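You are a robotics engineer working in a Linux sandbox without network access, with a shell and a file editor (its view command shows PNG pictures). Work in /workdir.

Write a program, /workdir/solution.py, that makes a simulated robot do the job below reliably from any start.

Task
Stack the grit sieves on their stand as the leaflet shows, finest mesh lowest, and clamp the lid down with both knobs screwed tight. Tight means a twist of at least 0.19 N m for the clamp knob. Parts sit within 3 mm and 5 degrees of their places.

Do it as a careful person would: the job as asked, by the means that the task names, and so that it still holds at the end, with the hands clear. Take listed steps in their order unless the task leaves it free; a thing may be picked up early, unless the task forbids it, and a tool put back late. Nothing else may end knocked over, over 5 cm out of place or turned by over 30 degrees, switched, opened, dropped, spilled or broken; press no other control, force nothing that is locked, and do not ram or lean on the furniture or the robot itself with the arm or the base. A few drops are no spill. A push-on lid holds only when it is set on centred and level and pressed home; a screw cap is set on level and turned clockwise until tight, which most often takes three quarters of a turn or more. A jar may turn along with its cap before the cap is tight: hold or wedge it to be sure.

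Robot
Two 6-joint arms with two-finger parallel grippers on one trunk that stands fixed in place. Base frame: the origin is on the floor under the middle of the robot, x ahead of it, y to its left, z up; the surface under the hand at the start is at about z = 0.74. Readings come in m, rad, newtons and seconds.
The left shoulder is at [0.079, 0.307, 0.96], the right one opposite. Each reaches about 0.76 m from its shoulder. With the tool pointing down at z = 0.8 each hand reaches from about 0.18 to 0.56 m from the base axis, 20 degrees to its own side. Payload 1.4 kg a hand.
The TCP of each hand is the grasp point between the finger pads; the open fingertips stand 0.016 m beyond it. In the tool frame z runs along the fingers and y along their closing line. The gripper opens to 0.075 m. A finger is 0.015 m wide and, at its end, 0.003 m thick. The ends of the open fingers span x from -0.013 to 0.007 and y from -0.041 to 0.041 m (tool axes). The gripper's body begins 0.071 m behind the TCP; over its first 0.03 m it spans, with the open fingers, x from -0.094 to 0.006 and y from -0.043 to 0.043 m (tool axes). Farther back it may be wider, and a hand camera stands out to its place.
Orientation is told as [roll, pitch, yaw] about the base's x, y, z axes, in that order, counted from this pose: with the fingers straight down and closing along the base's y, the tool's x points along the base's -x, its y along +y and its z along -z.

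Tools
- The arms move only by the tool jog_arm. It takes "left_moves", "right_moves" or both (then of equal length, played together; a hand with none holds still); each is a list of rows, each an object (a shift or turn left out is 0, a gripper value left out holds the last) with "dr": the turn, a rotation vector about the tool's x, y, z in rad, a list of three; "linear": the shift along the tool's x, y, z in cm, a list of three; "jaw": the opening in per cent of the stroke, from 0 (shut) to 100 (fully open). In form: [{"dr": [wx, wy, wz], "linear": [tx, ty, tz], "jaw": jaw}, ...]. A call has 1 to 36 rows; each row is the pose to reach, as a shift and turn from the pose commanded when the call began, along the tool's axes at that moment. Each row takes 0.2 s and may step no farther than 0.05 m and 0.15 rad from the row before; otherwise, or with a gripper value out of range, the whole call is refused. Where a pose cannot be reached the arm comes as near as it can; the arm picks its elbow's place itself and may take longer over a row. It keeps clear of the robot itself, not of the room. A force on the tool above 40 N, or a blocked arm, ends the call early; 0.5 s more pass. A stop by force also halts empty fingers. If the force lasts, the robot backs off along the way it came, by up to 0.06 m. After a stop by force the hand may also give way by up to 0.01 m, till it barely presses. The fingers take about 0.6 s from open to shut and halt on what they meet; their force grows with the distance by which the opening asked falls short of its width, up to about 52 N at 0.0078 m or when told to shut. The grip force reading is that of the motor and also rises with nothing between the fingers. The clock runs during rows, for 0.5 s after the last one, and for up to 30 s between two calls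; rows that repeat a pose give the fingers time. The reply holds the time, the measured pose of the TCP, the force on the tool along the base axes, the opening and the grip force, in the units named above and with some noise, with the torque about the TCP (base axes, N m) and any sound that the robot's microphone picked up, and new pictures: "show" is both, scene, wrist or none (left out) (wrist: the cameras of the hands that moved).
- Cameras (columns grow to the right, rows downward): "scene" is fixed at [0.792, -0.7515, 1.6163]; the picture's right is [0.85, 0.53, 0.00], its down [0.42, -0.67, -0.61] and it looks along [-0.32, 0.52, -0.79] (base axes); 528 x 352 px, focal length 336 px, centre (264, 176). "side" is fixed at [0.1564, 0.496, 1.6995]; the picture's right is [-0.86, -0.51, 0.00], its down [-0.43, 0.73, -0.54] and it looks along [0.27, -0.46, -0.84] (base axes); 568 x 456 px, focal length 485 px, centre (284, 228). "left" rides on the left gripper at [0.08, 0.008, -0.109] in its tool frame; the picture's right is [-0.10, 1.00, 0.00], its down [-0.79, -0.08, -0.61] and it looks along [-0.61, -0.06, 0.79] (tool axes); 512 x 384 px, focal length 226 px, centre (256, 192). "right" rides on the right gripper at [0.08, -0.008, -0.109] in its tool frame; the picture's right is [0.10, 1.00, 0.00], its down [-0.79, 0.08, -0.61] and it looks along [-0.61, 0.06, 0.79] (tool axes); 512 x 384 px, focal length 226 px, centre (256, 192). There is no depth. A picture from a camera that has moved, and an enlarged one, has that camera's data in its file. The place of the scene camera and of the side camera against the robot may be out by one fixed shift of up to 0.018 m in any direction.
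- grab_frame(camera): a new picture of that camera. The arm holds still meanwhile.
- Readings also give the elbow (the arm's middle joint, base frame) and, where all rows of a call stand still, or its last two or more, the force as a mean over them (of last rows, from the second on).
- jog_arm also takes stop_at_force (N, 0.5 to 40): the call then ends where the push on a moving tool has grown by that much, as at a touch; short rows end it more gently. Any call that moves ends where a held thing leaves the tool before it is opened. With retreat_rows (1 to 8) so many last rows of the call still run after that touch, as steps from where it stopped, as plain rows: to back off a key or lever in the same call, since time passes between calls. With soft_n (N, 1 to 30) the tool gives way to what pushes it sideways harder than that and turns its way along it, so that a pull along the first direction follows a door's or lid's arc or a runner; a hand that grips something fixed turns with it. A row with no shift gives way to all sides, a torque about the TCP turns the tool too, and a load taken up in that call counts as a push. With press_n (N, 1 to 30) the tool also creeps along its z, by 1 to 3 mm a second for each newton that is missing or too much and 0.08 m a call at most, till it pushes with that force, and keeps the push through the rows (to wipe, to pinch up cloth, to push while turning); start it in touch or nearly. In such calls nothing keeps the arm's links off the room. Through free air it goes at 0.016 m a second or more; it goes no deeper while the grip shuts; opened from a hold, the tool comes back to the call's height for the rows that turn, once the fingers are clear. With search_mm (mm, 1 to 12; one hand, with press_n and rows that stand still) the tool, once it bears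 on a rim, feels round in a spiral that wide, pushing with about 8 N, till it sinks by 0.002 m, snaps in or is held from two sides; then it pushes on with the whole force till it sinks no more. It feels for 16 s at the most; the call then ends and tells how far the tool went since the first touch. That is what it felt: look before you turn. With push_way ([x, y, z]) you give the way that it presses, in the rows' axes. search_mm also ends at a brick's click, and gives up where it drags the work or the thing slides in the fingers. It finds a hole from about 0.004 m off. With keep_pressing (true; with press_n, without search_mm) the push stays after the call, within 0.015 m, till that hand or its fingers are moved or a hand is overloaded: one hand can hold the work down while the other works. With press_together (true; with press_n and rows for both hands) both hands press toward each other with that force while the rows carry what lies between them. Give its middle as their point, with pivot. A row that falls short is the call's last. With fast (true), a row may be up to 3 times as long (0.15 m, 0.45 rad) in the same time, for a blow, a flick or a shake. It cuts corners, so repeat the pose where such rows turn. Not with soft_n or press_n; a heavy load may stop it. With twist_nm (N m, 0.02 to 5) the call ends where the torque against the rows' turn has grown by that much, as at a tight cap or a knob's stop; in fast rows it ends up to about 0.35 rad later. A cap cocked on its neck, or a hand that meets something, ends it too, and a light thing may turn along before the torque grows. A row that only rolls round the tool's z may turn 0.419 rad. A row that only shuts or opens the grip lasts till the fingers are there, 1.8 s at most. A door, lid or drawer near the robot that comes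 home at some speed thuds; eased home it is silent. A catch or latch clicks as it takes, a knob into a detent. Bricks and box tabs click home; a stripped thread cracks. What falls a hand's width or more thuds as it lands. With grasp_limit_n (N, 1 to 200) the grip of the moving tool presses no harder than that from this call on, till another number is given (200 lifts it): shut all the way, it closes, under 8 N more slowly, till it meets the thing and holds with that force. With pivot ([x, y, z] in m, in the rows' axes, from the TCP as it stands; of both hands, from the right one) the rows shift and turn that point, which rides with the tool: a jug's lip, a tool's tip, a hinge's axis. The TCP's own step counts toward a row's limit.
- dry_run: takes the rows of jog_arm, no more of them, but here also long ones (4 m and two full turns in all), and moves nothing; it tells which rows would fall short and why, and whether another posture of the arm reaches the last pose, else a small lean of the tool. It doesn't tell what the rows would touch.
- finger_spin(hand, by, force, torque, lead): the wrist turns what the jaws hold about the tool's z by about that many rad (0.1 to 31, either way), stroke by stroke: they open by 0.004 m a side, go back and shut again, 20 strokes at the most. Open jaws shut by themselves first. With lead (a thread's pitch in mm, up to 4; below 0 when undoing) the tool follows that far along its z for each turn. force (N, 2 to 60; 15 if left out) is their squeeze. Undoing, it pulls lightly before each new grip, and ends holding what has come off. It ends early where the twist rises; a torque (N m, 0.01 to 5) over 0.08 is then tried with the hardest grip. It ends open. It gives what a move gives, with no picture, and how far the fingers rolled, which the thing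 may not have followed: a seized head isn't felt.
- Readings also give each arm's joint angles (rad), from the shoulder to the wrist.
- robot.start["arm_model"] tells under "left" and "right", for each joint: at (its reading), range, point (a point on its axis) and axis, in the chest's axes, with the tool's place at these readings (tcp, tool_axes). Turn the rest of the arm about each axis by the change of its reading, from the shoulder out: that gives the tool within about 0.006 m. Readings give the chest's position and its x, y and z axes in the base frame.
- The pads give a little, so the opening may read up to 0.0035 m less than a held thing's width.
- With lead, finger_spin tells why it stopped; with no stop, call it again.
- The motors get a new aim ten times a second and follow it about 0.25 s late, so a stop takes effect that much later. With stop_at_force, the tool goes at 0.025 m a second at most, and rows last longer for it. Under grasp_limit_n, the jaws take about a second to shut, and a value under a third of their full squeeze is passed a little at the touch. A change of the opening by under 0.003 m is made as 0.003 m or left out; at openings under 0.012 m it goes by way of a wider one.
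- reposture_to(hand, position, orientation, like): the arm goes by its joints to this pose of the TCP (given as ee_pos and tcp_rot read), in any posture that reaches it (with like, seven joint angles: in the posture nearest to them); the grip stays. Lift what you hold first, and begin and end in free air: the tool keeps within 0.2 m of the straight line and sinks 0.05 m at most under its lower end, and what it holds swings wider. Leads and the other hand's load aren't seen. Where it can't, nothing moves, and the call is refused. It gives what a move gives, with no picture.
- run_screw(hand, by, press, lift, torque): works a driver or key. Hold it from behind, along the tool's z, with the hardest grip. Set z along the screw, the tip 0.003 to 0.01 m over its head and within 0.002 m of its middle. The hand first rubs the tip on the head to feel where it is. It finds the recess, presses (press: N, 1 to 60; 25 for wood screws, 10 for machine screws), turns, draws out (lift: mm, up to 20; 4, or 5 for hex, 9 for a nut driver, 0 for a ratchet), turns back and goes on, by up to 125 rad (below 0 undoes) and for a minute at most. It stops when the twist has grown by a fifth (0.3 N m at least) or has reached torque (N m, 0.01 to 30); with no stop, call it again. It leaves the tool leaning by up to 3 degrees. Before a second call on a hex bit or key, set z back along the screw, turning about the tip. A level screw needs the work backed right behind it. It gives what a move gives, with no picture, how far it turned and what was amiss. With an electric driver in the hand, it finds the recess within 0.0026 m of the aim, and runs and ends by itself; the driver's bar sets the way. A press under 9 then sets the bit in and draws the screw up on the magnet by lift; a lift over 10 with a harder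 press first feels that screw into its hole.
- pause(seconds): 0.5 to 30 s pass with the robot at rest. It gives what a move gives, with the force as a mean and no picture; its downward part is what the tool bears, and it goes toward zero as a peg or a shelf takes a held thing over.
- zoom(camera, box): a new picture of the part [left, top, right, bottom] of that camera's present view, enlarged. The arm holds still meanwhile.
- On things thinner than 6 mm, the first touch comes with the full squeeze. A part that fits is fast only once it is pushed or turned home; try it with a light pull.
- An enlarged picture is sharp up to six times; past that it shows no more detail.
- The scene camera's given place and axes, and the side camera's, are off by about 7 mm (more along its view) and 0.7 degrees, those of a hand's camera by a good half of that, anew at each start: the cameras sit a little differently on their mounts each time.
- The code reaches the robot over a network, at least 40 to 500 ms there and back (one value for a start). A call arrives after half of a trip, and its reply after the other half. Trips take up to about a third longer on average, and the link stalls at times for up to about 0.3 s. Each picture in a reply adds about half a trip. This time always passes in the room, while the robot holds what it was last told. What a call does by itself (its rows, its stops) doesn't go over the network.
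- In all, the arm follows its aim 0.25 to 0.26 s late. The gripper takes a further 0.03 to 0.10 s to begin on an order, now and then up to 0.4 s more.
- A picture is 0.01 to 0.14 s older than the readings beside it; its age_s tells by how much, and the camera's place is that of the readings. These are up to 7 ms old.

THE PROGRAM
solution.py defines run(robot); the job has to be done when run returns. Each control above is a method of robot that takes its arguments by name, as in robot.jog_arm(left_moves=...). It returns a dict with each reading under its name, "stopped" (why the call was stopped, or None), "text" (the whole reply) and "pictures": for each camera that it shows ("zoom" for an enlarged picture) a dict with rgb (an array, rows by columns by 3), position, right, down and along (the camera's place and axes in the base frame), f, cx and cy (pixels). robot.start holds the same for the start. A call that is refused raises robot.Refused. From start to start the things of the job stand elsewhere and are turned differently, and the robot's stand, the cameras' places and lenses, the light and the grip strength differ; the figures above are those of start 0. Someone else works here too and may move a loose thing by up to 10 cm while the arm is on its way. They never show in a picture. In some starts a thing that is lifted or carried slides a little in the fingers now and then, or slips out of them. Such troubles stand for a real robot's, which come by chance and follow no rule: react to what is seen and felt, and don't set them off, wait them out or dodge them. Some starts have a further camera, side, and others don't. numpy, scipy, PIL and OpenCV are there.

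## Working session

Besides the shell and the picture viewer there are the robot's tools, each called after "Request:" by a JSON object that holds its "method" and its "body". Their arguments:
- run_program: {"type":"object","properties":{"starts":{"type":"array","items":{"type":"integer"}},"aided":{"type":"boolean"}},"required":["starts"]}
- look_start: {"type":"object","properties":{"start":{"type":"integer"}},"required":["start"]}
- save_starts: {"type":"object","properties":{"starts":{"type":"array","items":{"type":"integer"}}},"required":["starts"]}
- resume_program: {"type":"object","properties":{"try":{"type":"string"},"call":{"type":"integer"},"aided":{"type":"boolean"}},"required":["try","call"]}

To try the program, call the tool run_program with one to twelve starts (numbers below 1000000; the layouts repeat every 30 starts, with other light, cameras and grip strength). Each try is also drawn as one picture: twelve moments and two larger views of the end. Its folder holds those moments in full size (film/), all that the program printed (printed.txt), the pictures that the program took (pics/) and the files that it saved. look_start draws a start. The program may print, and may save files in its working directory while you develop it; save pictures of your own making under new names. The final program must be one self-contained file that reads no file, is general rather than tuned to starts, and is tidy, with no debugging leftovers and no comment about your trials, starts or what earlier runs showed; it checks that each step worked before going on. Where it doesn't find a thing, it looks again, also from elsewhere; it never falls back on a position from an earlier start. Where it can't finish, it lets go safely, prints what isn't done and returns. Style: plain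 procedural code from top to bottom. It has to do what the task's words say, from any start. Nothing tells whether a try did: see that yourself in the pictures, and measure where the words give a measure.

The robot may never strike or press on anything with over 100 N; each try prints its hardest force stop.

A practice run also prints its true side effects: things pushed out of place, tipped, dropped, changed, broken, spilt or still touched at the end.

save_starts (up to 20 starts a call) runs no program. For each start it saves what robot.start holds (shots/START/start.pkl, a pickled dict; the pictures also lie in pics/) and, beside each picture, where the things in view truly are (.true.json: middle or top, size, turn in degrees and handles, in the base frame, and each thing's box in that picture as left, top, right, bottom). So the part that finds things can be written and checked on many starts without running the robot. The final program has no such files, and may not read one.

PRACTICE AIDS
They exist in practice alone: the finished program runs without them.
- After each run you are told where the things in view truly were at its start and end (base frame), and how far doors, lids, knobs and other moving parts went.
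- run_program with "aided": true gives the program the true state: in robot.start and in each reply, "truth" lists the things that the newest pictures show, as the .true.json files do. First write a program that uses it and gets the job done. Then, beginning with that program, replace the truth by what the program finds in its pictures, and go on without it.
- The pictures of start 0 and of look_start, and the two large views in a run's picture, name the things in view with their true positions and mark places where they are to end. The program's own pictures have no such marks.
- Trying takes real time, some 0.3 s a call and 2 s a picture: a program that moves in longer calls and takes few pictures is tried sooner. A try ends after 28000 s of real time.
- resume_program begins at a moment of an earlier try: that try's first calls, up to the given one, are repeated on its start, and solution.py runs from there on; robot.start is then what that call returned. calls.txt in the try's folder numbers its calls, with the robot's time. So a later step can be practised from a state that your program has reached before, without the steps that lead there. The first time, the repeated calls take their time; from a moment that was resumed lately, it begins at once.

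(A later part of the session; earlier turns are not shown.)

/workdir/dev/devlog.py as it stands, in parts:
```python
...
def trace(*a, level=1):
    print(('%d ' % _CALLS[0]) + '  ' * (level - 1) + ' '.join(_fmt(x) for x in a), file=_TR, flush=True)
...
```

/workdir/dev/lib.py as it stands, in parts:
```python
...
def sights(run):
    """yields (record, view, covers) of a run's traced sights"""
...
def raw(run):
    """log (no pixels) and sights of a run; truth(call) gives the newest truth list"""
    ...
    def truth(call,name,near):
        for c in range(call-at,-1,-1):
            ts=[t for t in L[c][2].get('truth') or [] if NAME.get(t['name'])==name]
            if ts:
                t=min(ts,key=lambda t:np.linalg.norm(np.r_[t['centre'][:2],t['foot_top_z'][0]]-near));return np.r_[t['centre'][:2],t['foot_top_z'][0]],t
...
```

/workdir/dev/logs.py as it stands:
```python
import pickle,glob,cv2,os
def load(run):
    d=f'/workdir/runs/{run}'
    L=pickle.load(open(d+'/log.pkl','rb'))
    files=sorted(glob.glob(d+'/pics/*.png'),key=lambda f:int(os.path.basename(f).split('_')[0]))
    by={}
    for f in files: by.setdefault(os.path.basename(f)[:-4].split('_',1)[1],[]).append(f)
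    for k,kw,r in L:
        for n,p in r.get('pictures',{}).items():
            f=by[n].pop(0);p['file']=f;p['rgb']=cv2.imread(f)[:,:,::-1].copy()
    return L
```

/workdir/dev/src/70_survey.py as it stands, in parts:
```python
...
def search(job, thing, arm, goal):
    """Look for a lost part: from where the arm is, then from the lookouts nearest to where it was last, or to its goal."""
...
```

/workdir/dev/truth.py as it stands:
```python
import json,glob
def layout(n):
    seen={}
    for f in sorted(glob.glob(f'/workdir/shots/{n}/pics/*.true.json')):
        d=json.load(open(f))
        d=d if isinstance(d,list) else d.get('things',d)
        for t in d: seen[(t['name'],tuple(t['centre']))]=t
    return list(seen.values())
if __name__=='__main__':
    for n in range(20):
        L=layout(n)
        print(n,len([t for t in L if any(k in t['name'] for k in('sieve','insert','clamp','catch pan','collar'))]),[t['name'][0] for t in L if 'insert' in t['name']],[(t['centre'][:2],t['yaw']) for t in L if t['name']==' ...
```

View /tmp/m.png

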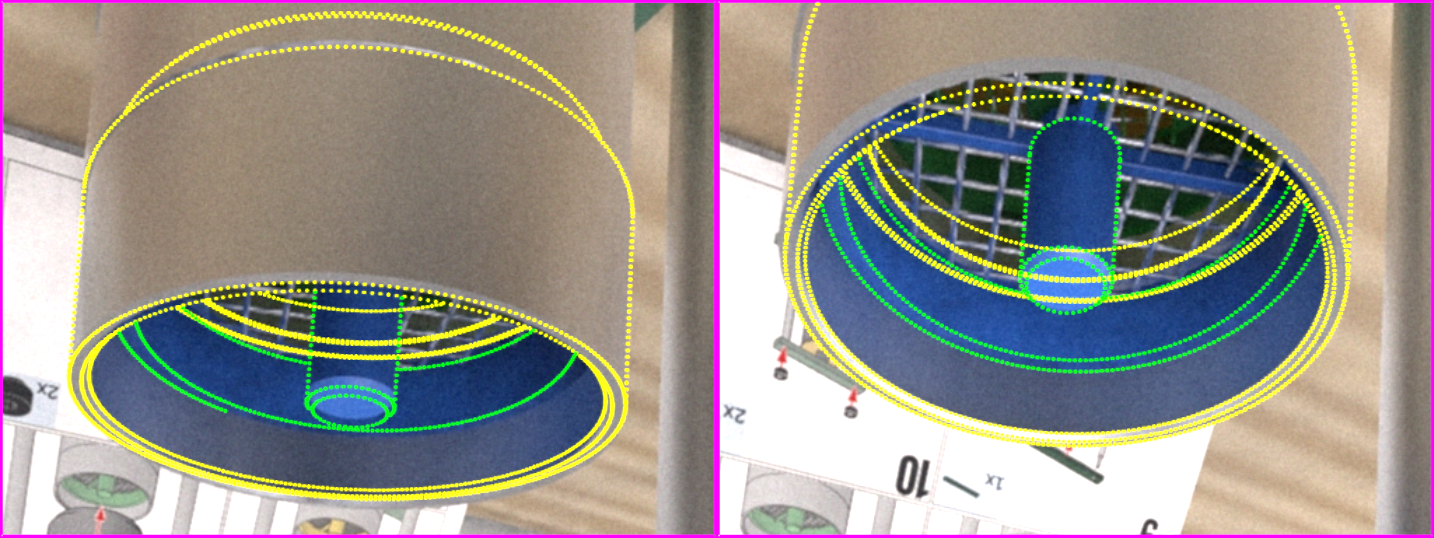

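```bash
cd /workdir/dev && export OMP_NUM_THREADS=1 && cat > c5.py <<'E'
from lib import *
import re
rows=[]
for d in sorted(glob.glob('/workdir/runs/'+sys.argv[1]+'*')):
    if not os.path.exists(d+'/sights.pkl'): continue
    run=d.split('/')[-1];L,S,truth=raw(run);line=''
    for l in open(d+'/trace.txt'):
        w=l.split()
        if len(w)>1 and w[1]=='lean':
            c=int(w[0]);lean=np.array([float(x) for x in re.search(r'\[(.*)\]',l)[1].split()])[:2]
            s=[s for s in S if s.call==c and s.name=='stand'][-1];h=[x for x in S if x.call<=c and x.name==s.held and x.fit][-1]
            try:
                ring=truth(c,s.held,h.fit.world[:3,3])[0];st=truth(c,'stand',ring)[0]
                nxt=[x for x in S if x.call>c][0];after=truth(nxt.call,s.held,ring)[0]
            except Exception: continue
            ray=(h.fit.world-s.camera)[:2,3];ray/=np.linalg.norm(ray);R=np.array([ray,[-ray[1],ray[0]]])
            true=1000*(st-ring)[:2];rows.append((*R@(lean-true),*R@true,*R@(1000*(st-after)[:2]),ring[2]))
            line+=' (%+.1f %+.1f)'%tuple(R@(lean-true))
    if len(sys.argv)>2: print(run[4:],line)
r=np.array(rows)
for z in (.782,.81,.838,.866,.894,.93):
    x=r[abs(r[:,6]-z)<.01];print(z,len(x),'err mean',x[:,:2].mean(0).round(1),'sd',x[:,:2].std(0).round(1),'true lean',x[:,2:4].mean(0).round(1),x[:,2:4].std(0).round(1),'after',x[:,4:6].mean(0).round(1),x[:,4:6].std(0).round(1))
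E
python c5.py "02[146]" v
```

```text
start31  (+0.2 -0.4) (+0.7 +0.2) (+0.2 -0.4) (-1.2 +0.1) (-0.7 -0.3) (+0.4 +0.2)
start33  (-0.3 +0.0) (+0.1 +0.1) (+0.4 -0.1) (+0.3 -0.4) (+0.1 +0.5) (-0.0 +0.6)
start34  (+1.2 +0.7) (+0.8 -0.5) (+0.5 +0.1) (+0.6 -0.3) (+1.9 +0.1) (+0.1 +0.7)
start36  (+0.4 +0.6) (+0.6 +0.1) (+0.2 +0.7) (-0.4 -0.0) (+0.5 -0.2) (+0.8 +0.2)
start40  (+0.9 +0.1) (-0.1 +0.8) (+0.2 +0.3) (+0.2 +0.5) (+0.1 +1.0) (+0.9 -0.4)
start42  (+1.4 -0.6) (+1.0 -0.6) (+0.3 -1.1) (+0.1 -0.7) (+0.6 -1.2) (-0.6 -0.4)
start43  (+0.0 -0.5) (-0.4 +0.0) (+0.5 -0.4) (-0.2 +0.6) (-0.8 -0.8) (+0.4 +0.0)
start44  (+0.4 -0.9) (-0.2 -1.0) (-0.5 -0.9) (-1.4 -0.1) (-1.3 -0.0) (-0.6 -0.4)
start45  (+0.5 -0.7) (+0.4 -0.5) (+0.0 +0.2) (+0.1 -0.2) (+0.0 -0.7) (-0.1 -0.5)
start47  (-0.4 +0.2) (-0.9 +0.5) (+0.1 +0.4) (-0.3 +0.9) (+1.8 +2.6) (+0.5 -0.2)
start48  (+0.3 +0.2) (+0.7 +0.6) (-0.5 +0.3) (+0.5 +0.3) (+2.0 +1.0) (-0.3 +0.8)
start49 
start120  (-0.4 +0.3) (-0.5 -0.1)
start121  (+0.4 +0.0) (-0.3 +0.1) (+0.2 -0.1) (-0.1 -0.2) (-0.2 +0.2) (+0.2 +0.7)
start131  (+0.1 -0.5)
start122  (-0.2 -0.2) (-0.1 +0.0) (-1.2 +0.2) (+0.3 -0.2) (-0.2 +0.1) (-0.4 -0.5)
start123  (+0.4 -0.4) (+0.2 -0.2) (+0.4 +0.1) (+0.9 -0.5) (-1.4 +0.1)
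start124  (+1.0 -0.3) (+0.7 +0.4)
start125  (+0.2 -0.3)
start126 
start127  (+1.7 +0.5) (+0.6 -0.3) (+0.7 +0.5) (+4.2 +1.8) (+1.1 +0.3) (+0.5 +0.2)
start128  (+0.4 +0.3)
start129  (+0.8 -0.2) (-0.2 -0.1) (-0.6 -0.5) (-0.7 -0.1) (-0.2 +0.3) (+0.4 +0.6)
start135  (-0.2 +0.1) (-0.2 +0.9) (-0.5 +0.6) (+1.6 +0.7)
start136 
start138  (-0.0 +0.4) (-0.3 +0.3) (+0.5 -0.2) (+0.3 +0.4) (-1.4 +1.4) (+0.5 -0.2)
start139  (+0.6 -0.4) (-0.1 -0.4) (+0.6 -0.4) (-0.3 -0.1) (-0.5 -0.3) (-0.1 +0.3)
0.782 24 err mean [ 0.4 -0.1] sd [0.5 0.4] true lean [-0.6  0.1] [0.7 0.9] after [-0.2 -0. ] [0.9 0.6]
0.81 21 err mean [0.1 0. ] sd [0.5 0.5] true lean [-0.5  0.1] [1.2 1.2] after [0.1 0.2] [0.6 0.7]
0.838 19 err mean [ 0.1 -0. ] sd [0.5 0.5] true lean [-0.4  0.3] [1.  1.3] after [-0.3 -0.1] [0.6 0.4]
0.866 19 err mean [0.2 0.1] sd [1.1 0.6] true lean [-0.7 -0.1] [1.  0.8] after [-0.1  0. ] [1.  0.7]
0.894 18 err mean [0.1 0.2] sd [1.  0.9] true lean [-0.7 -0.5] [1.5 1.1] after [-0.1 -0.4] [1.1 0.7]
0.93 17 err mean [0.1 0.1] sd [0.4 0.4] true lean [-0.8 -0.9] [1.1 1.1] after [-0.   0.2] [0.6 0.6]
```

```bash
cd /workdir/dev; ls; wc -l src/*; cat src/80_handle.py
```

```text
a1.py
a2.py
a3.py
a4.py
b1.py
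b2.py
b3.py
base0.py
build.py
c1.py
c2.py
c3.py
c4.py
c5.py
d1.py
devlog.py
dr1.py
dr2.py
dr3.py
dr4.py
dr5.py
e1.py
e2.py
e3.py
e4.py
e5.py
f1.py
f2.py
f3.py
final_v1.py
g1.py
g2.py
g3.py
geo.py
k1.py
k2.py
k3.py
k4.py
kin.py
l1.py
l2.py
l3.py
lab
lib.py
lint.py
logs.py
mask.py
mont.py
mp.py
ms.py
mv.py
mz.py
p1.py
p2.py
p3.py
p4.py
p5.py
p6.py
p7.py
plan.py
s1.py
s10.py
s11.py
s12.py
s13.py
s14.py
s15.py
s16.py
s2.py
s3.py
s4.py
s5.py
s6.py
s7.py
s8.py
s9.py
shapes.py
src
src_bak1
src_bak2
src_bak3
src_bak4
src_bak5
src_bak6
src_bak7
st.py
sub.py
t1.py
t2.py
t3.py
t4.py
t5.py
t6.py
t7.py
t8.py
track.py
truth.py
x1.py
x2.py
x3.py
x4.py
x5.py
x6.py
x7.py
x8.py
  191 src/10_kin.py
   57 src/20_shapes.py
  208 src/30_vision.py
  226 src/40_find.py
  303 src/50_plan.py
  132 src/60_move.py
  158 src/70_survey.py
  271 src/80_handle.py
  101 src/90_tighten.py
   41 src/95_run.py
 1688 total


# ---------------------------------------------------------------- taking and setting down

def outline_of(thing, T):
    return carry(T, hull_points(thing.name))


def check_hold(job, view):
    """Measure how the part sits in the fingers, where it may have slid or turned; returns whether it was seen."""
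    arm = view.arm
    tool, T = tool_pose(arm), held_pose(arm)
    x, y, z = inv(arm.eye)[:3, :3].T
    lever = carry(inv(arm.hold @ arm.eye), shape_of(arm.part.name).middle) - carry(inv(arm.eye), PAD)
    slides = np.array([np.r_[0.004 * x, 0, 0, 0], np.r_[0.004 * z, 0, 0, 0], 0.1 * np.r_[np.cross(y, lever), y]])
    fit = sight(job, view, arm.part, T, 0.002, 0.002, 0.03)
    slid = sight(job, view, arm.part, T, 0.001, 0.001, 0.02, slides=slides)
    if slid and (not fit or slid.score > fit.score + 0.06):
        fit = slid
    if fit:
        arm.hold = inv(facing(arm.part, fit.world, np.cross(tool[:3, 1], UP))) @ tool
    return fit is not None


def back_off(job, arm, rise):
    straight(job, arm, shifted(tool_pose(arm), UP * rise), dwell=1)


def take(job, thing, move):
    """Pick the thing up as planned, coming along its axis; returns whether it is in the hand."""
    arm, grip, name = move.arm, grip_of(thing.name), thing.name
    planned, rise, hover = thing.T, rise_at(name, thing.T), shape_of(name).height - grip.tip + 0.01
    tool, axis, flat = move.tool, planned[:3, 2], on_table(planned)
    if not travel(job, arm, shifted(tool, axis * rise), grip.opening):
        return False
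    if flat:
        before = [other.T for other in job.things]
        scan(job, look(job, arm))
        if any(np.linalg.norm((other.T - T)[:3, 3]) > 0.008 for other, T in zip(job.things, before)):
            return False
    for height in (hover, 0):
        view = look(job, arm, outline_of(thing, thing.T))
        fit = sight(job, view, thing, thing.T, 0.003, 0.003, 0.02 if flat else 0.04)
        if not fit or fit.score < 0.35:
            straight(job, arm, shifted(tool, axis * rise))
            thing.lost = True
            return False
        if flat:
            add_sighting(job, view, name, fit, thing)
            calibrate(job)
        else:
            move_spot(job, thing, fit.world)
        seen = camera_of(view) @ fit.T
        turn = logm(seen[:3, :3] @ planned[:3, :3].T) * (UP if flat else 1)
        tool = nudged(move.tool, np.r_[(seen - planned)[:3, 3], turn], planned[:3, 3])
        if height:
            straight(job, arm, shifted(tool, axis * height))
    blocked_way = straight(job, arm, shifted(tool, axis * hover), dwell=0) or straight(job, arm, tool, stop_at_force=12)
    if not blocked_way:
        set_jaw(job, arm, 0)
    trace('width', 1000 * arm.width)  #dev
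    if not blocked_way and 0.4 * grip.width < arm.width < grip.width + 0.004:
        arm.part, arm.hold = thing, move.hold
    else:
        set_jaw(job, arm, grip.opening)
    straight(job, arm, shifted(tool, axis * rise))
    if arm.part:
        check_hold(job, look(job, arm, outline_of(thing, held_pose(arm))))
    return arm.part is not None


def step_aside(job, arm):
    """The shortest shift of the hand from which the held bar leaves both studs in sight, or None."""
    tool = tool_pose(arm)
    view = Record(f=arm.lens.f, centre=arm.lens.centre, free=np.ones(arm.lens.size[::-1].astype(int), np.float32))
    hide_gripper(view, inv(arm.eye), arm.width)
    tips = carry(job.stand.T, np.vstack([circle(0.007, z, 8) + [x, 0, 0] for x in (-POST, POST) for z in (0.235, STUD_TOP)]))
    shifts = [side * tool[:3, 1] + back * np.cross(UP, tool[:3, 1]) + up * UP
              for side in np.arange(-0.08, 0.081, 0.01) for back in np.arange(-0.02, 0.061, 0.01) for up in (0, 0.02, 0.04)]
    for shift in sorted(shifts, key=np.linalg.norm):
        seen = in_sight(view, carry(inv(shifted(tool, shift) @ arm.eye), tips), [(SHAPES['bar'], inv(arm.hold @ arm.eye))])
        if seen.all() and joint_room(motor_angles(arm, shifted(tool, 1.25 * shift))) > 0.02:
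            return shift
    return None


def see_stand(job, arm, *doubt):
    """The stand's pose as the hand sees it from where it is, or None."""
    view = look(job, arm, carry(job.stand.T, np.array([(x, 0, z) for x in (-0.09, 0.09) for z in (0, STUD_TOP)])))
    fit = sight(job, view, job.stand, job.stand.T, *doubt)
    return fit and fit.world


def see_studs(job, arm):
    """The stand's pose, seen from a little aside because the held bar hides the studs; or None."""
    tool, shift = tool_pose(arm), step_aside(job, arm)
    trace('aside', shift)  #dev
    if shift is not None:
        if not go(job, arm, shifted(tool, 1.25 * shift)) or straight(job, arm, shifted(tool, shift), step=0.004):
            return None
    stand = see_stand(job, arm, 0.003, 0.003, 0.01)
    if stand is not None and shift is not None:
        straight(job, arm, shifted(tool, (stand - job.stand.T)[:3] @ [0, 0, SHOULDER, 1]), step=0.006)
    return stand


def see_host(job, view, host):
    """The pose of what the held part is to sit on, or None. A stud is too thin to show its distance; the map tells that."""
    if view.arm.part.name == 'knob':
        slides = np.c_[np.diag([0.0004, 0.002, 0.0004]) @ view.arm.eye[:3, :3], np.zeros((3, 3))]
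        fit = sight(job, view, host, host.T, 0.0002, 0.0002, 0.001, slides=slides)
    else:
        fit = sight(job, view, host, host.T, 0.003, 0.003, 0.01)
    return fit and fit.world


def line_up(job, arm, aim, host, offset):
    """Bring the held part just above its seat by what the camera shows; returns the pose to lower it to, or None."""
    thing, seat, grip = arm.part, inv(host.T) @ aim, grip_of(arm.part.name)
    clear = grip.sink + 0.004
    seen = see_studs(job, arm) if thing.name == 'bar' else None
    for tries in range(6):
        if not arm.part:
            return None
        view = look(job, arm, np.vstack([outline_of(thing, held_pose(arm)), outline_of(thing, aim)]))
        if not check_hold(job, view):
            return None
        seen = seen if thing.name == 'bar' else see_host(job, view, host)
        if seen is None:
            return None
        aim = upright(*((seen @ seat)[:3, 3] + offset), yaw_of(seen @ seat))
        miss = (held_pose(arm) - aim)[:3, 3] - UP * clear
        trace('miss', np.round(1000 * miss, 1), 'tilt', np.degrees(tilt_of(held_pose(arm))), 'yaw', np.degrees(yaw_of(inv(aim) @ held_pose(arm))))  #dev
        if abs(miss[2]) < 0.003 and np.hypot(*miss[:2]) < grip.slack + 0.00015 * tries and tilt_of(held_pose(arm)) < 0.02:
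            break
        if settle(job, arm, shifted(aim, UP * clear) @ arm.hold):
            return None
    return aim


def lower(job, arm, aim):
    """Lower the held part straight down to the height of `aim`; returns whether it got there level.

    A leaning hand gives way forward as it presses, so a part that catches on an edge is drawn back once, to let it slip in.
    """
    stopped = straight(job, arm, shifted(tool_pose(arm), UP * (aim - held_pose(arm))[2, 3] - UP * 0.001), step=0.004, stop_at_force=12)
    if arm.part and not stopped and held_pose(arm)[2, 3] > aim[2, 3] + 0.0025:
        trace('rock', np.round(1000 * (held_pose(arm) - aim)[:3, 3], 1))  #dev
        tool = tool_pose(arm)
        back = np.cross(UP, tool[:3, 1])
        follow(job, arm, [shifted(tool, 0.001 * (k * back - UP)) for k in (1, 2, 3, 4, 5, 6, 6, 4, 2, 1, 1, 1)])
    hidden = arm.part and 'insert' in arm.part.name and not on_table(aim)
    if not arm.part or not (hidden or check_hold(job, look(job, arm, outline_of(arm.part, aim)))):
        return False
    trace('down', np.round(1000 * (held_pose(arm) - aim)[:3, 3], 1), 'tilt', np.degrees(tilt_of(held_pose(arm))))  #dev
    return held_pose(arm)[2, 3] < aim[2, 3] + 0.003 and tilt_of(held_pose(arm)) < 0.04


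def centre(job, arm):
    """Draw the top of the stack, by the ring in the hand, onto the stand's axis: the play of its joints adds up."""
    stand, T = see_stand(job, arm, 0.002, 0.001, 0.003), held_pose(arm)
    lean = np.zeros(3) if stand is None else (carry(stand, UP * (T[2, 3] - TABLE)) - T[:3, 3]) * [1, 1, 0]
    trace('lean', 1000 * lean)  #dev
    if np.linalg.norm(lean) > 0.0008:
        settle(job, arm, shifted(tool_pose(arm), lean * min(1, 0.0025 / np.linalg.norm(lean)) + UP * 0.0007))


def check_seat(job, arm, thing, aim):
    """Look at a part that was let go, from higher up if in doubt, and note where it is; returns whether it is at `aim`."""
    for rise in (rise_at(thing.name, aim), 0.04):
        back_off(job, arm, rise)
        view = look(job, arm, outline_of(thing, aim))
        fit = sight(job, view, thing, aim, 0.003, 0.003, 0.04)
        there = (fit is not None and np.linalg.norm((fit.world - aim)[:2, 3]) < 0.006 and tilt_of(fit.world) < 0.055
                 and fit.world[2, 3] < aim[2, 3] + 0.0035)
        if there and fit.score > 0.4:
            break
    if not fit:
        thing.lost = True
    elif not there:
        trace('NOT SEATED')  #dev
        move_spot(job, thing, fit.world)
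    elif 'insert' not in thing.name or on_table(aim):
        add_sighting(job, view, thing.name, fit, thing)
        calibrate(job)
    return there


def put(job, arm, place, host=None, ahead=0.0, aside=0.0):
    """Set the held part down at the place, lined up with its host if it has one; returns whether it was let go there."""
    thing, grip, rise = arm.part, grip_of(arm.part.name), rise_at(arm.part.name, place)
    ease, tools = rate(job, arm, thing, place, arm.hold[None])
    if ease.max() == -np.inf or not travel(job, arm, shifted(tools[0, ease.argmax()], UP * rise)):
        return False
    aim = tools[0, ease.argmax()] @ inv(arm.hold)
    if host:
        y, z = tool_pose(arm)[:3, 1:3].T
        aim = line_up(job, arm, aim, host, ahead * np.cross(y, UP) + aside * y - 0.0022 * z * [1, 1, 0] * (thing.name == 'knob'))
    else:
        check_hold(job, look(job, arm, outline_of(thing, held_pose(arm))))
        straight(job, arm, shifted(aim, UP * 0.012) @ arm.hold, stop_at_force=12)
    stages = (0.018, 0) if host and thing.name == 'bar' else (0,)
    if aim is None or not all(arm.part and lower(job, arm, shifted(aim, UP * stage)) for stage in stages):
        back_off(job, arm, place[2, 3] + rise - held_pose(arm)[2, 3])
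        return False
    if host and thing.name in ('frame', 'collar', 'lid'):
        centre(job, arm)
        aim = upright(*held_pose(arm)[:2, 3], aim[2, 3])
    arm.part = None
    set_jaw(job, arm, grip.opening)
    move_spot(job, thing, upright(*aim[:2, 3], place[2, 3], yaw_of(aim)))
    thing.seated = check_seat(job, arm, thing, aim) and host is not None
    return True


def put_aside(job, arm):
    """Set the held part down at a free place nearby; returns whether the hand is empty."""
    thing = arm.part
    places = sorted(rests(job, thing), key=lambda T: (not on_table(T), np.linalg.norm((T - held_pose(arm))[:2, 3])))
    for T in [T for T in places if rate(job, arm, thing, T, arm.hold[None])[0].max() > 0][:5]:
        if arm.part:
            put(job, arm, T)
    return arm.part is None


def drag(job, bar):
    """Turn the bar on the table with the fingertips; returns whether there was a way to."""
    way = best_drag(job, bar)
    if way.merit == -np.inf or not travel(job, way.arm, shifted(way.first, UP * 0.07), 0):
        return False
    if not straight(job, way.arm, way.first, stop_at_force=8):
        straight(job, way.arm, way.last, stop_at_force=8)
    back_off(job, way.arm, 0.07)
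    bar.lost = True
    return search(job, bar, way.arm, bar.T)


def let_go(job, arm):
    """Empty the hand: at a free place if one can be reached, else by lowering the part until it touches."""
    if arm.part and not put_aside(job, arm):
        straight(job, arm, shifted(tool_pose(arm), UP * (TABLE - held_pose(arm)[2, 3])), stop_at_force=6)
        arm.part = None
        set_jaw(job, arm, min(arm.width + 0.016, STROKE))
        back_off(job, arm, 0.06)


def bring(job, thing, host, x, z):
    """Seat the thing on its host, at x along the stand and z above the table; returns whether it sits there."""
    arm, failed = job.arms[0], []
    for _ in range(14):
        checkpoint(job)  #dev
        goal = upright(*carry(host.T, np.array([x, 0, 0]))[:2], TABLE + z, yaw_of(host.T))
        if thing.seated or thing.lost and not search(job, thing, arm, goal):
            break
        move = next_move(job, thing, goal, failed)
        if move is None:
            if thing.name == 'bar' and on_table(thing.T) and drag(job, thing):
                continue
            break
        arm = move.arm
        if not take(job, thing, move):
            failed += [move] * (not thing.lost)
            continue
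        for ahead, aside in (0, 0), (1, 0), (-1, 0), (0, 1), (0, -1), (2, 0), (-2, 0):
            if arm.part:
                put(job, arm, move.place, host if move.place is goal else None,
                    ahead * (0.0025 if thing.name == 'bar' else 0.0014), aside * 0.0012)
        failed += [move] * (arm.part is not None)
        if arm.part and not put_aside(job, arm):
            break
    return thing.seated
```

```bash
cd /workdir/dev; cat src/60_move.py; cat src/20_shapes.py
```

```text
# ---------------------------------------------------------------- moving and looking

def jog(job, arm, angles, jaw=None, **options):
    """Send the arm through readings of its joints, as shifts from where it is; returns why it was stopped, if it was."""
    grip = {} if jaw is None else {'jaw': 100 * jaw / STROKE}
    base = arm.q
    for first in range(0, len(angles), 36):
        batch = np.array(angles[first:first + 36])
        rows = [{'dr': logm(step[:3, :3]).tolist(), 'linear': (100 * step[:3, 3]).tolist(), **grip}
                for step in inv(reading_pose(arm, base)) @ reading_pose(arm, batch)]
        try:
            reply = job.robot.jog_arm(**{arm.hand + '_moves': rows}, **options)
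        except job.robot.Refused as refusal:
            trace('REFUSED', refusal)  #dev
            return str(refusal)
        base, reached = batch[-1], joints(arm.side, inv(mount(arm.side)) @ read_pose(reply, arm.hand))
        trace('jog', arm.hand[0], len(rows), jaw, options or '', 'err', np.round(1000 * (reading_pose(arm, reached) - reading_pose(arm, base))[:3, 3], 1), 'F', reply[arm.hand + '_force'], 'M', reply[arm.hand + '_torque'], 'w', 1000 * reply[arm.hand + '_grip_width'], (reply['stopped'] or '')[:110], level=2)  #dev
        for q in [q for q in batch if not reply['stopped'] and abs(q[0] - base[0]) > 0.01] + [reached]:
            note_angles(arm, q)
        arm.width, arm.force, arm.torque = (reply[arm.hand + key] for key in ('_grip_width', '_force', '_torque'))
        arm.parked = False
        if arm.part and arm.width < 0.4 * grip_of(arm.part.name).width:
            trace('DROPPED', arm.part.name, tool_pose(arm)[:3, 3])  #dev
            print(f'The {arm.part.name} slipped out of the fingers.')
            move_spot(job, arm.part, upright(*held_pose(arm)[:2, 3]))
            arm.part.lost, arm.part = True, None
            return 'the part has left the fingers'
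        if reply['stopped'] or abs(reached - base).max() > 0.06:
            return reply['stopped'] or 'the arm fell short'
    return None


def follow(job, arm, poses, jaw=None, **options):
    """Take the true tool through the poses, making up for the play of the first joint."""
    q = motor_angles(arm, np.array(poses))
    play, bearing = arm.play, arm.q[0]
    for row in q:
        if abs(row[0] - bearing) > 0.0004:
            play, bearing = -np.sign(row[0] - bearing) * PLAY, row[0]
        row[0] += arm.play - play
    return jog(job, arm, q, jaw, **options)


def straight(job, arm, goal, step=0.01, dwell=2, **options):
    """Move the tool along a line and stay at its end for `dwell` rows."""
    start = tool_pose(arm)
    change = np.r_[goal[:3, 3] - start[:3, 3], logm(goal[:3, :3] @ start[:3, :3].T)]
    count = int(max(np.linalg.norm(change[:3]) / step, np.linalg.norm(change[3:]) / 0.08)) + 1
    shares = np.minimum(np.arange(1, count + dwell + 1) / count, 1)
    return follow(job, arm, [nudged(start, share * change, start[:3, 3]) for share in shares], **options)


def settle(job, arm, goal):
    """Move the tool to a pose close by, again if friction leaves it short; returns why it was stopped, if it was."""
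    for _ in range(3):
        stopped = straight(job, arm, goal, step=0.006, dwell=3)
        if stopped or np.linalg.norm((tool_pose(arm) - goal)[:2, 3]) < 0.0004:
            break
    return stopped


def set_jaw(job, arm, opening):
    return jog(job, arm, [arm.q] * 4, opening)


def perch(arm, outward, radius, z, pitch, twist=0):
    """A tool pose from its bearing and heading in degrees toward the arm's own side."""
    return from_polar(arm, np.array([-arm.side * np.radians(outward), radius, z - 0.96, -arm.side * np.radians(twist), 0,
                                     np.radians(pitch)]))


def travel(job, arm, goal, jaw=None):
    """Go to the pose by a free way, with the other arm out of the way; returns whether it got there."""
    for other in job.arms:
        if other is not arm and not park(job, other):
            return False
    return go(job, arm, goal, jaw)


def go(job, arm, goal, jaw=None):
    way = free_way(job, arm, goal) if joint_room(motor_angles(arm, goal)) > 0 else None
    return way is not None and not follow(job, arm, [*way, goal, goal], jaw)


def park(job, arm):
    if not arm.parked:
        arm.parked = go(job, arm, perch(arm, 45, 0.22, 1.04, 15))
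    return arm.parked


def shoot(job, arm, box):
    """An enlarged picture from the hand's camera, with the state of the arm."""
    picture = job.robot.zoom(camera=arm.hand, box=[int(edge) for edge in box])['pictures']['zoom']
    note_angles(arm, joints(arm.side, inv(mount(arm.side)) @ picture_pose(picture) @ inv(arm.lens.T)))
    return Record(picture=picture, arm=arm, q=arm.q, play=arm.play, opening=arm.width + 0.002 * (arm.part is not None))


def view_of(shot):
    view = Record(**vars(make_view(shot.picture)), arm=shot.arm, q=shot.q, play=shot.play)
    hide_gripper(view, inv(shot.arm.eye), shot.opening)
    return view


def look(job, arm, points=None):
    """A view from the hand's camera: enlarged to take in the points, else whole."""
    corner, span = np.zeros(2), arm.lens.size
    if points is not None:
        uv = np.clip(pixels(arm.lens, carry(inv(tool_pose(arm) @ arm.eye), points)), 0, arm.lens.size)
        span = span * np.clip(((uv.max(0) - uv.min(0) + 28) / span).max(), 0.25, 1)
        corner = np.clip((uv.max(0) + uv.min(0) - span) / 2, 0, arm.lens.size - span)
    return view_of(shoot(job, arm, np.r_[corner, corner + span]))


def covers_for(job, view, but):
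    """The shapes and poses, in the camera's frame, of the things near the hand that may hide others."""
    arm, camera = view.arm, camera_of(view)
    covers = [(shape_of(thing.name), inv(camera) @ thing.T) for thing in job.things
              if thing is not but and thing is not arm.part and thing.name != 'leaflet' and not thing.lost
              and np.linalg.norm(thing.T[:2, 3] - camera[:2, 3]) < 0.3]
    return covers + ([(shape_of(arm.part.name), inv(camera) @ held_pose(arm))] if arm.part and arm.part is not but else [])


def sight(job, view, thing, T, across, along, turn, **options):
    """The fit of a thing that should be near T, with its pose in the room as `world`; None if it isn't seen there."""
    camera = camera_of(view)
    fit = locate(view, shape_of(thing.name), inv(camera) @ T, across, along, turn, covers_for(job, view, thing), **options)
    if fit:
        fit.world = camera @ fit.T
    snap(view, thing, T, fit, covers_for(job, view, thing), (across, along, turn), options)  #dev
    return fit if fit and fit.score > 0.25 else None


# ---------------------------------------------------------------- the shapes of things

def turned(*profile, at=0.0):
    """A solid of revolution from its closed (radius, height) profile in mm, outer side going up."""
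    return Record(at=np.array([at, 0.0, 0.0]), profile=np.array(profile, float) / 1000)


def polyline(*points):
    return list(zip(np.array(points[:-1]) / 1000, np.array(points[1:]) / 1000))


def circle(radius, z, count=40):
    a = (np.arange(count) + 0.5) * 2 * np.pi / count
    return np.c_[radius * np.cos(a), radius * np.sin(a), np.full(count, z)]


def new_shape(height, radius, solids=(), lines=(), box=None, skin=None, middle=None):
    """`lines` are straight edges, `box` hides what is behind it, and at `skin` the colour is read."""
    return Record(height=height, radius=radius, solids=solids, lines=lines, box=box, skin=skin, round=not lines,
                  middle=UP * (0.8 * height if middle is None else middle))


def slab(x, y, top):
    edges = [line for z in (0, top) for line in polyline((x, y, z), (-x, y, z), (-x, -y, z), (x, -y, z), (x, y, z))]
    return {'lines': edges, 'box': np.array([[-x, -y, 0], [x, y, top]]) / 1000}


POST, SHOULDER, STUD_TOP, BASE, SPIGOT = 0.078, 0.221, 0.246, 0.016, 0.008
FOOT = (37.5, 0), (38.4, 1.2), (38.4, 8), (42, 8)
SHAPES = {
    'pan': new_shape(0.034, 0.042, [turned((0, 0), (41, 0), (42, 1), (42, 34), (40.2, 34), (39.2, 33), (39.2, 4), (0, 4))],
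                     skin=circle(0.0391, 0.022)),
    'frame': new_shape(0.036, 0.042, [turned(*FOOT, (42, 36), (40.2, 36), (39.2, 35), (39.2, 8), (33, 8), (33, 7.5),
                                             (35.5, 7.5), (35.5, 0))], skin=circle(0.0391, 0.024)),
    'collar': new_shape(0.044, 0.042, [turned(*FOOT, (42, 44), (40.2, 44), (39.2, 43), (39.2, 8.2), (35.3, 8.2), (35.3, 0))],
                        skin=circle(0.0391, 0.03)),
    'insert': new_shape(0.024, 0.0385, [turned((38.5, 0), (38.5, 12.5), (35, 12.5), (35, 0)),
                                        turned((0, 2), (7, 2), (7, 23), (6, 24), (0, 24))],
                        skin=np.vstack([circle(0.0386, 0.006), circle(0.0349, 0.007), circle(0.0071, 0.015, 16)]), middle=0.014),
    'lid': new_shape(0.03, 0.042, [turned((0, 0), *FOOT, (42, 10.5), (41, 11.5), (13, 11.5), (13, 29), (12, 30), (0, 30))],
                     skin=circle(0.007, 0.03), middle=0.015),
    'knob': new_shape(0.015, 0.013, [turned((8, 0), (8, 5), (12.8, 5), (12.8, 15), (4.2, 15), (4.2, 0))],
                      skin=circle(0.0085, 0.015)),
    'bar': new_shape(0.012, 0.095, [turned((4.75, z), (0, z), at=x) for x in (-POST, POST) for z in (0, 12)], **slab(95, 11.85, 12),
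                     skin=circle(0.006, 0.012) * [10, 1, 1]),
    'stand': new_shape(STUD_TOP, 0.1, [turned((48, 16), (48, 23), (44.6, 23), (42.6, 21), (42.6, 16))]
                       + [turned((0, 16), (7.5, 16), (7.5, 221), (4, 221), (4, 244), (2.8, 246), (0, 246), at=x)
                          for x in (-POST, POST)], **slab(100, 60, 16), skin=circle(0.054, BASE), middle=0.05),
    'point': new_shape(0.0, 0.0),
    'leaflet': new_shape(0.265, 0.21, middle=0.03,
                         lines=polyline((0, 210, 265), (-96, 210, 0), (-96, -210, 0), (0, -210, 265)))}
OPEN_FINGERS = new_shape(0.016, 0.04, middle=0.0, lines=[
    line for s in (-1, 1) for line in polyline(
        (-28.3, 37.5 * s, -10), (-7.7, 37.5 * s, 16), (4.2, 37.5 * s, 16), (4.8, 40.1 * s, 16), (5.2, 44.7 * s, -11.9),
        (5.1, 55 * s, -36.4))])
```

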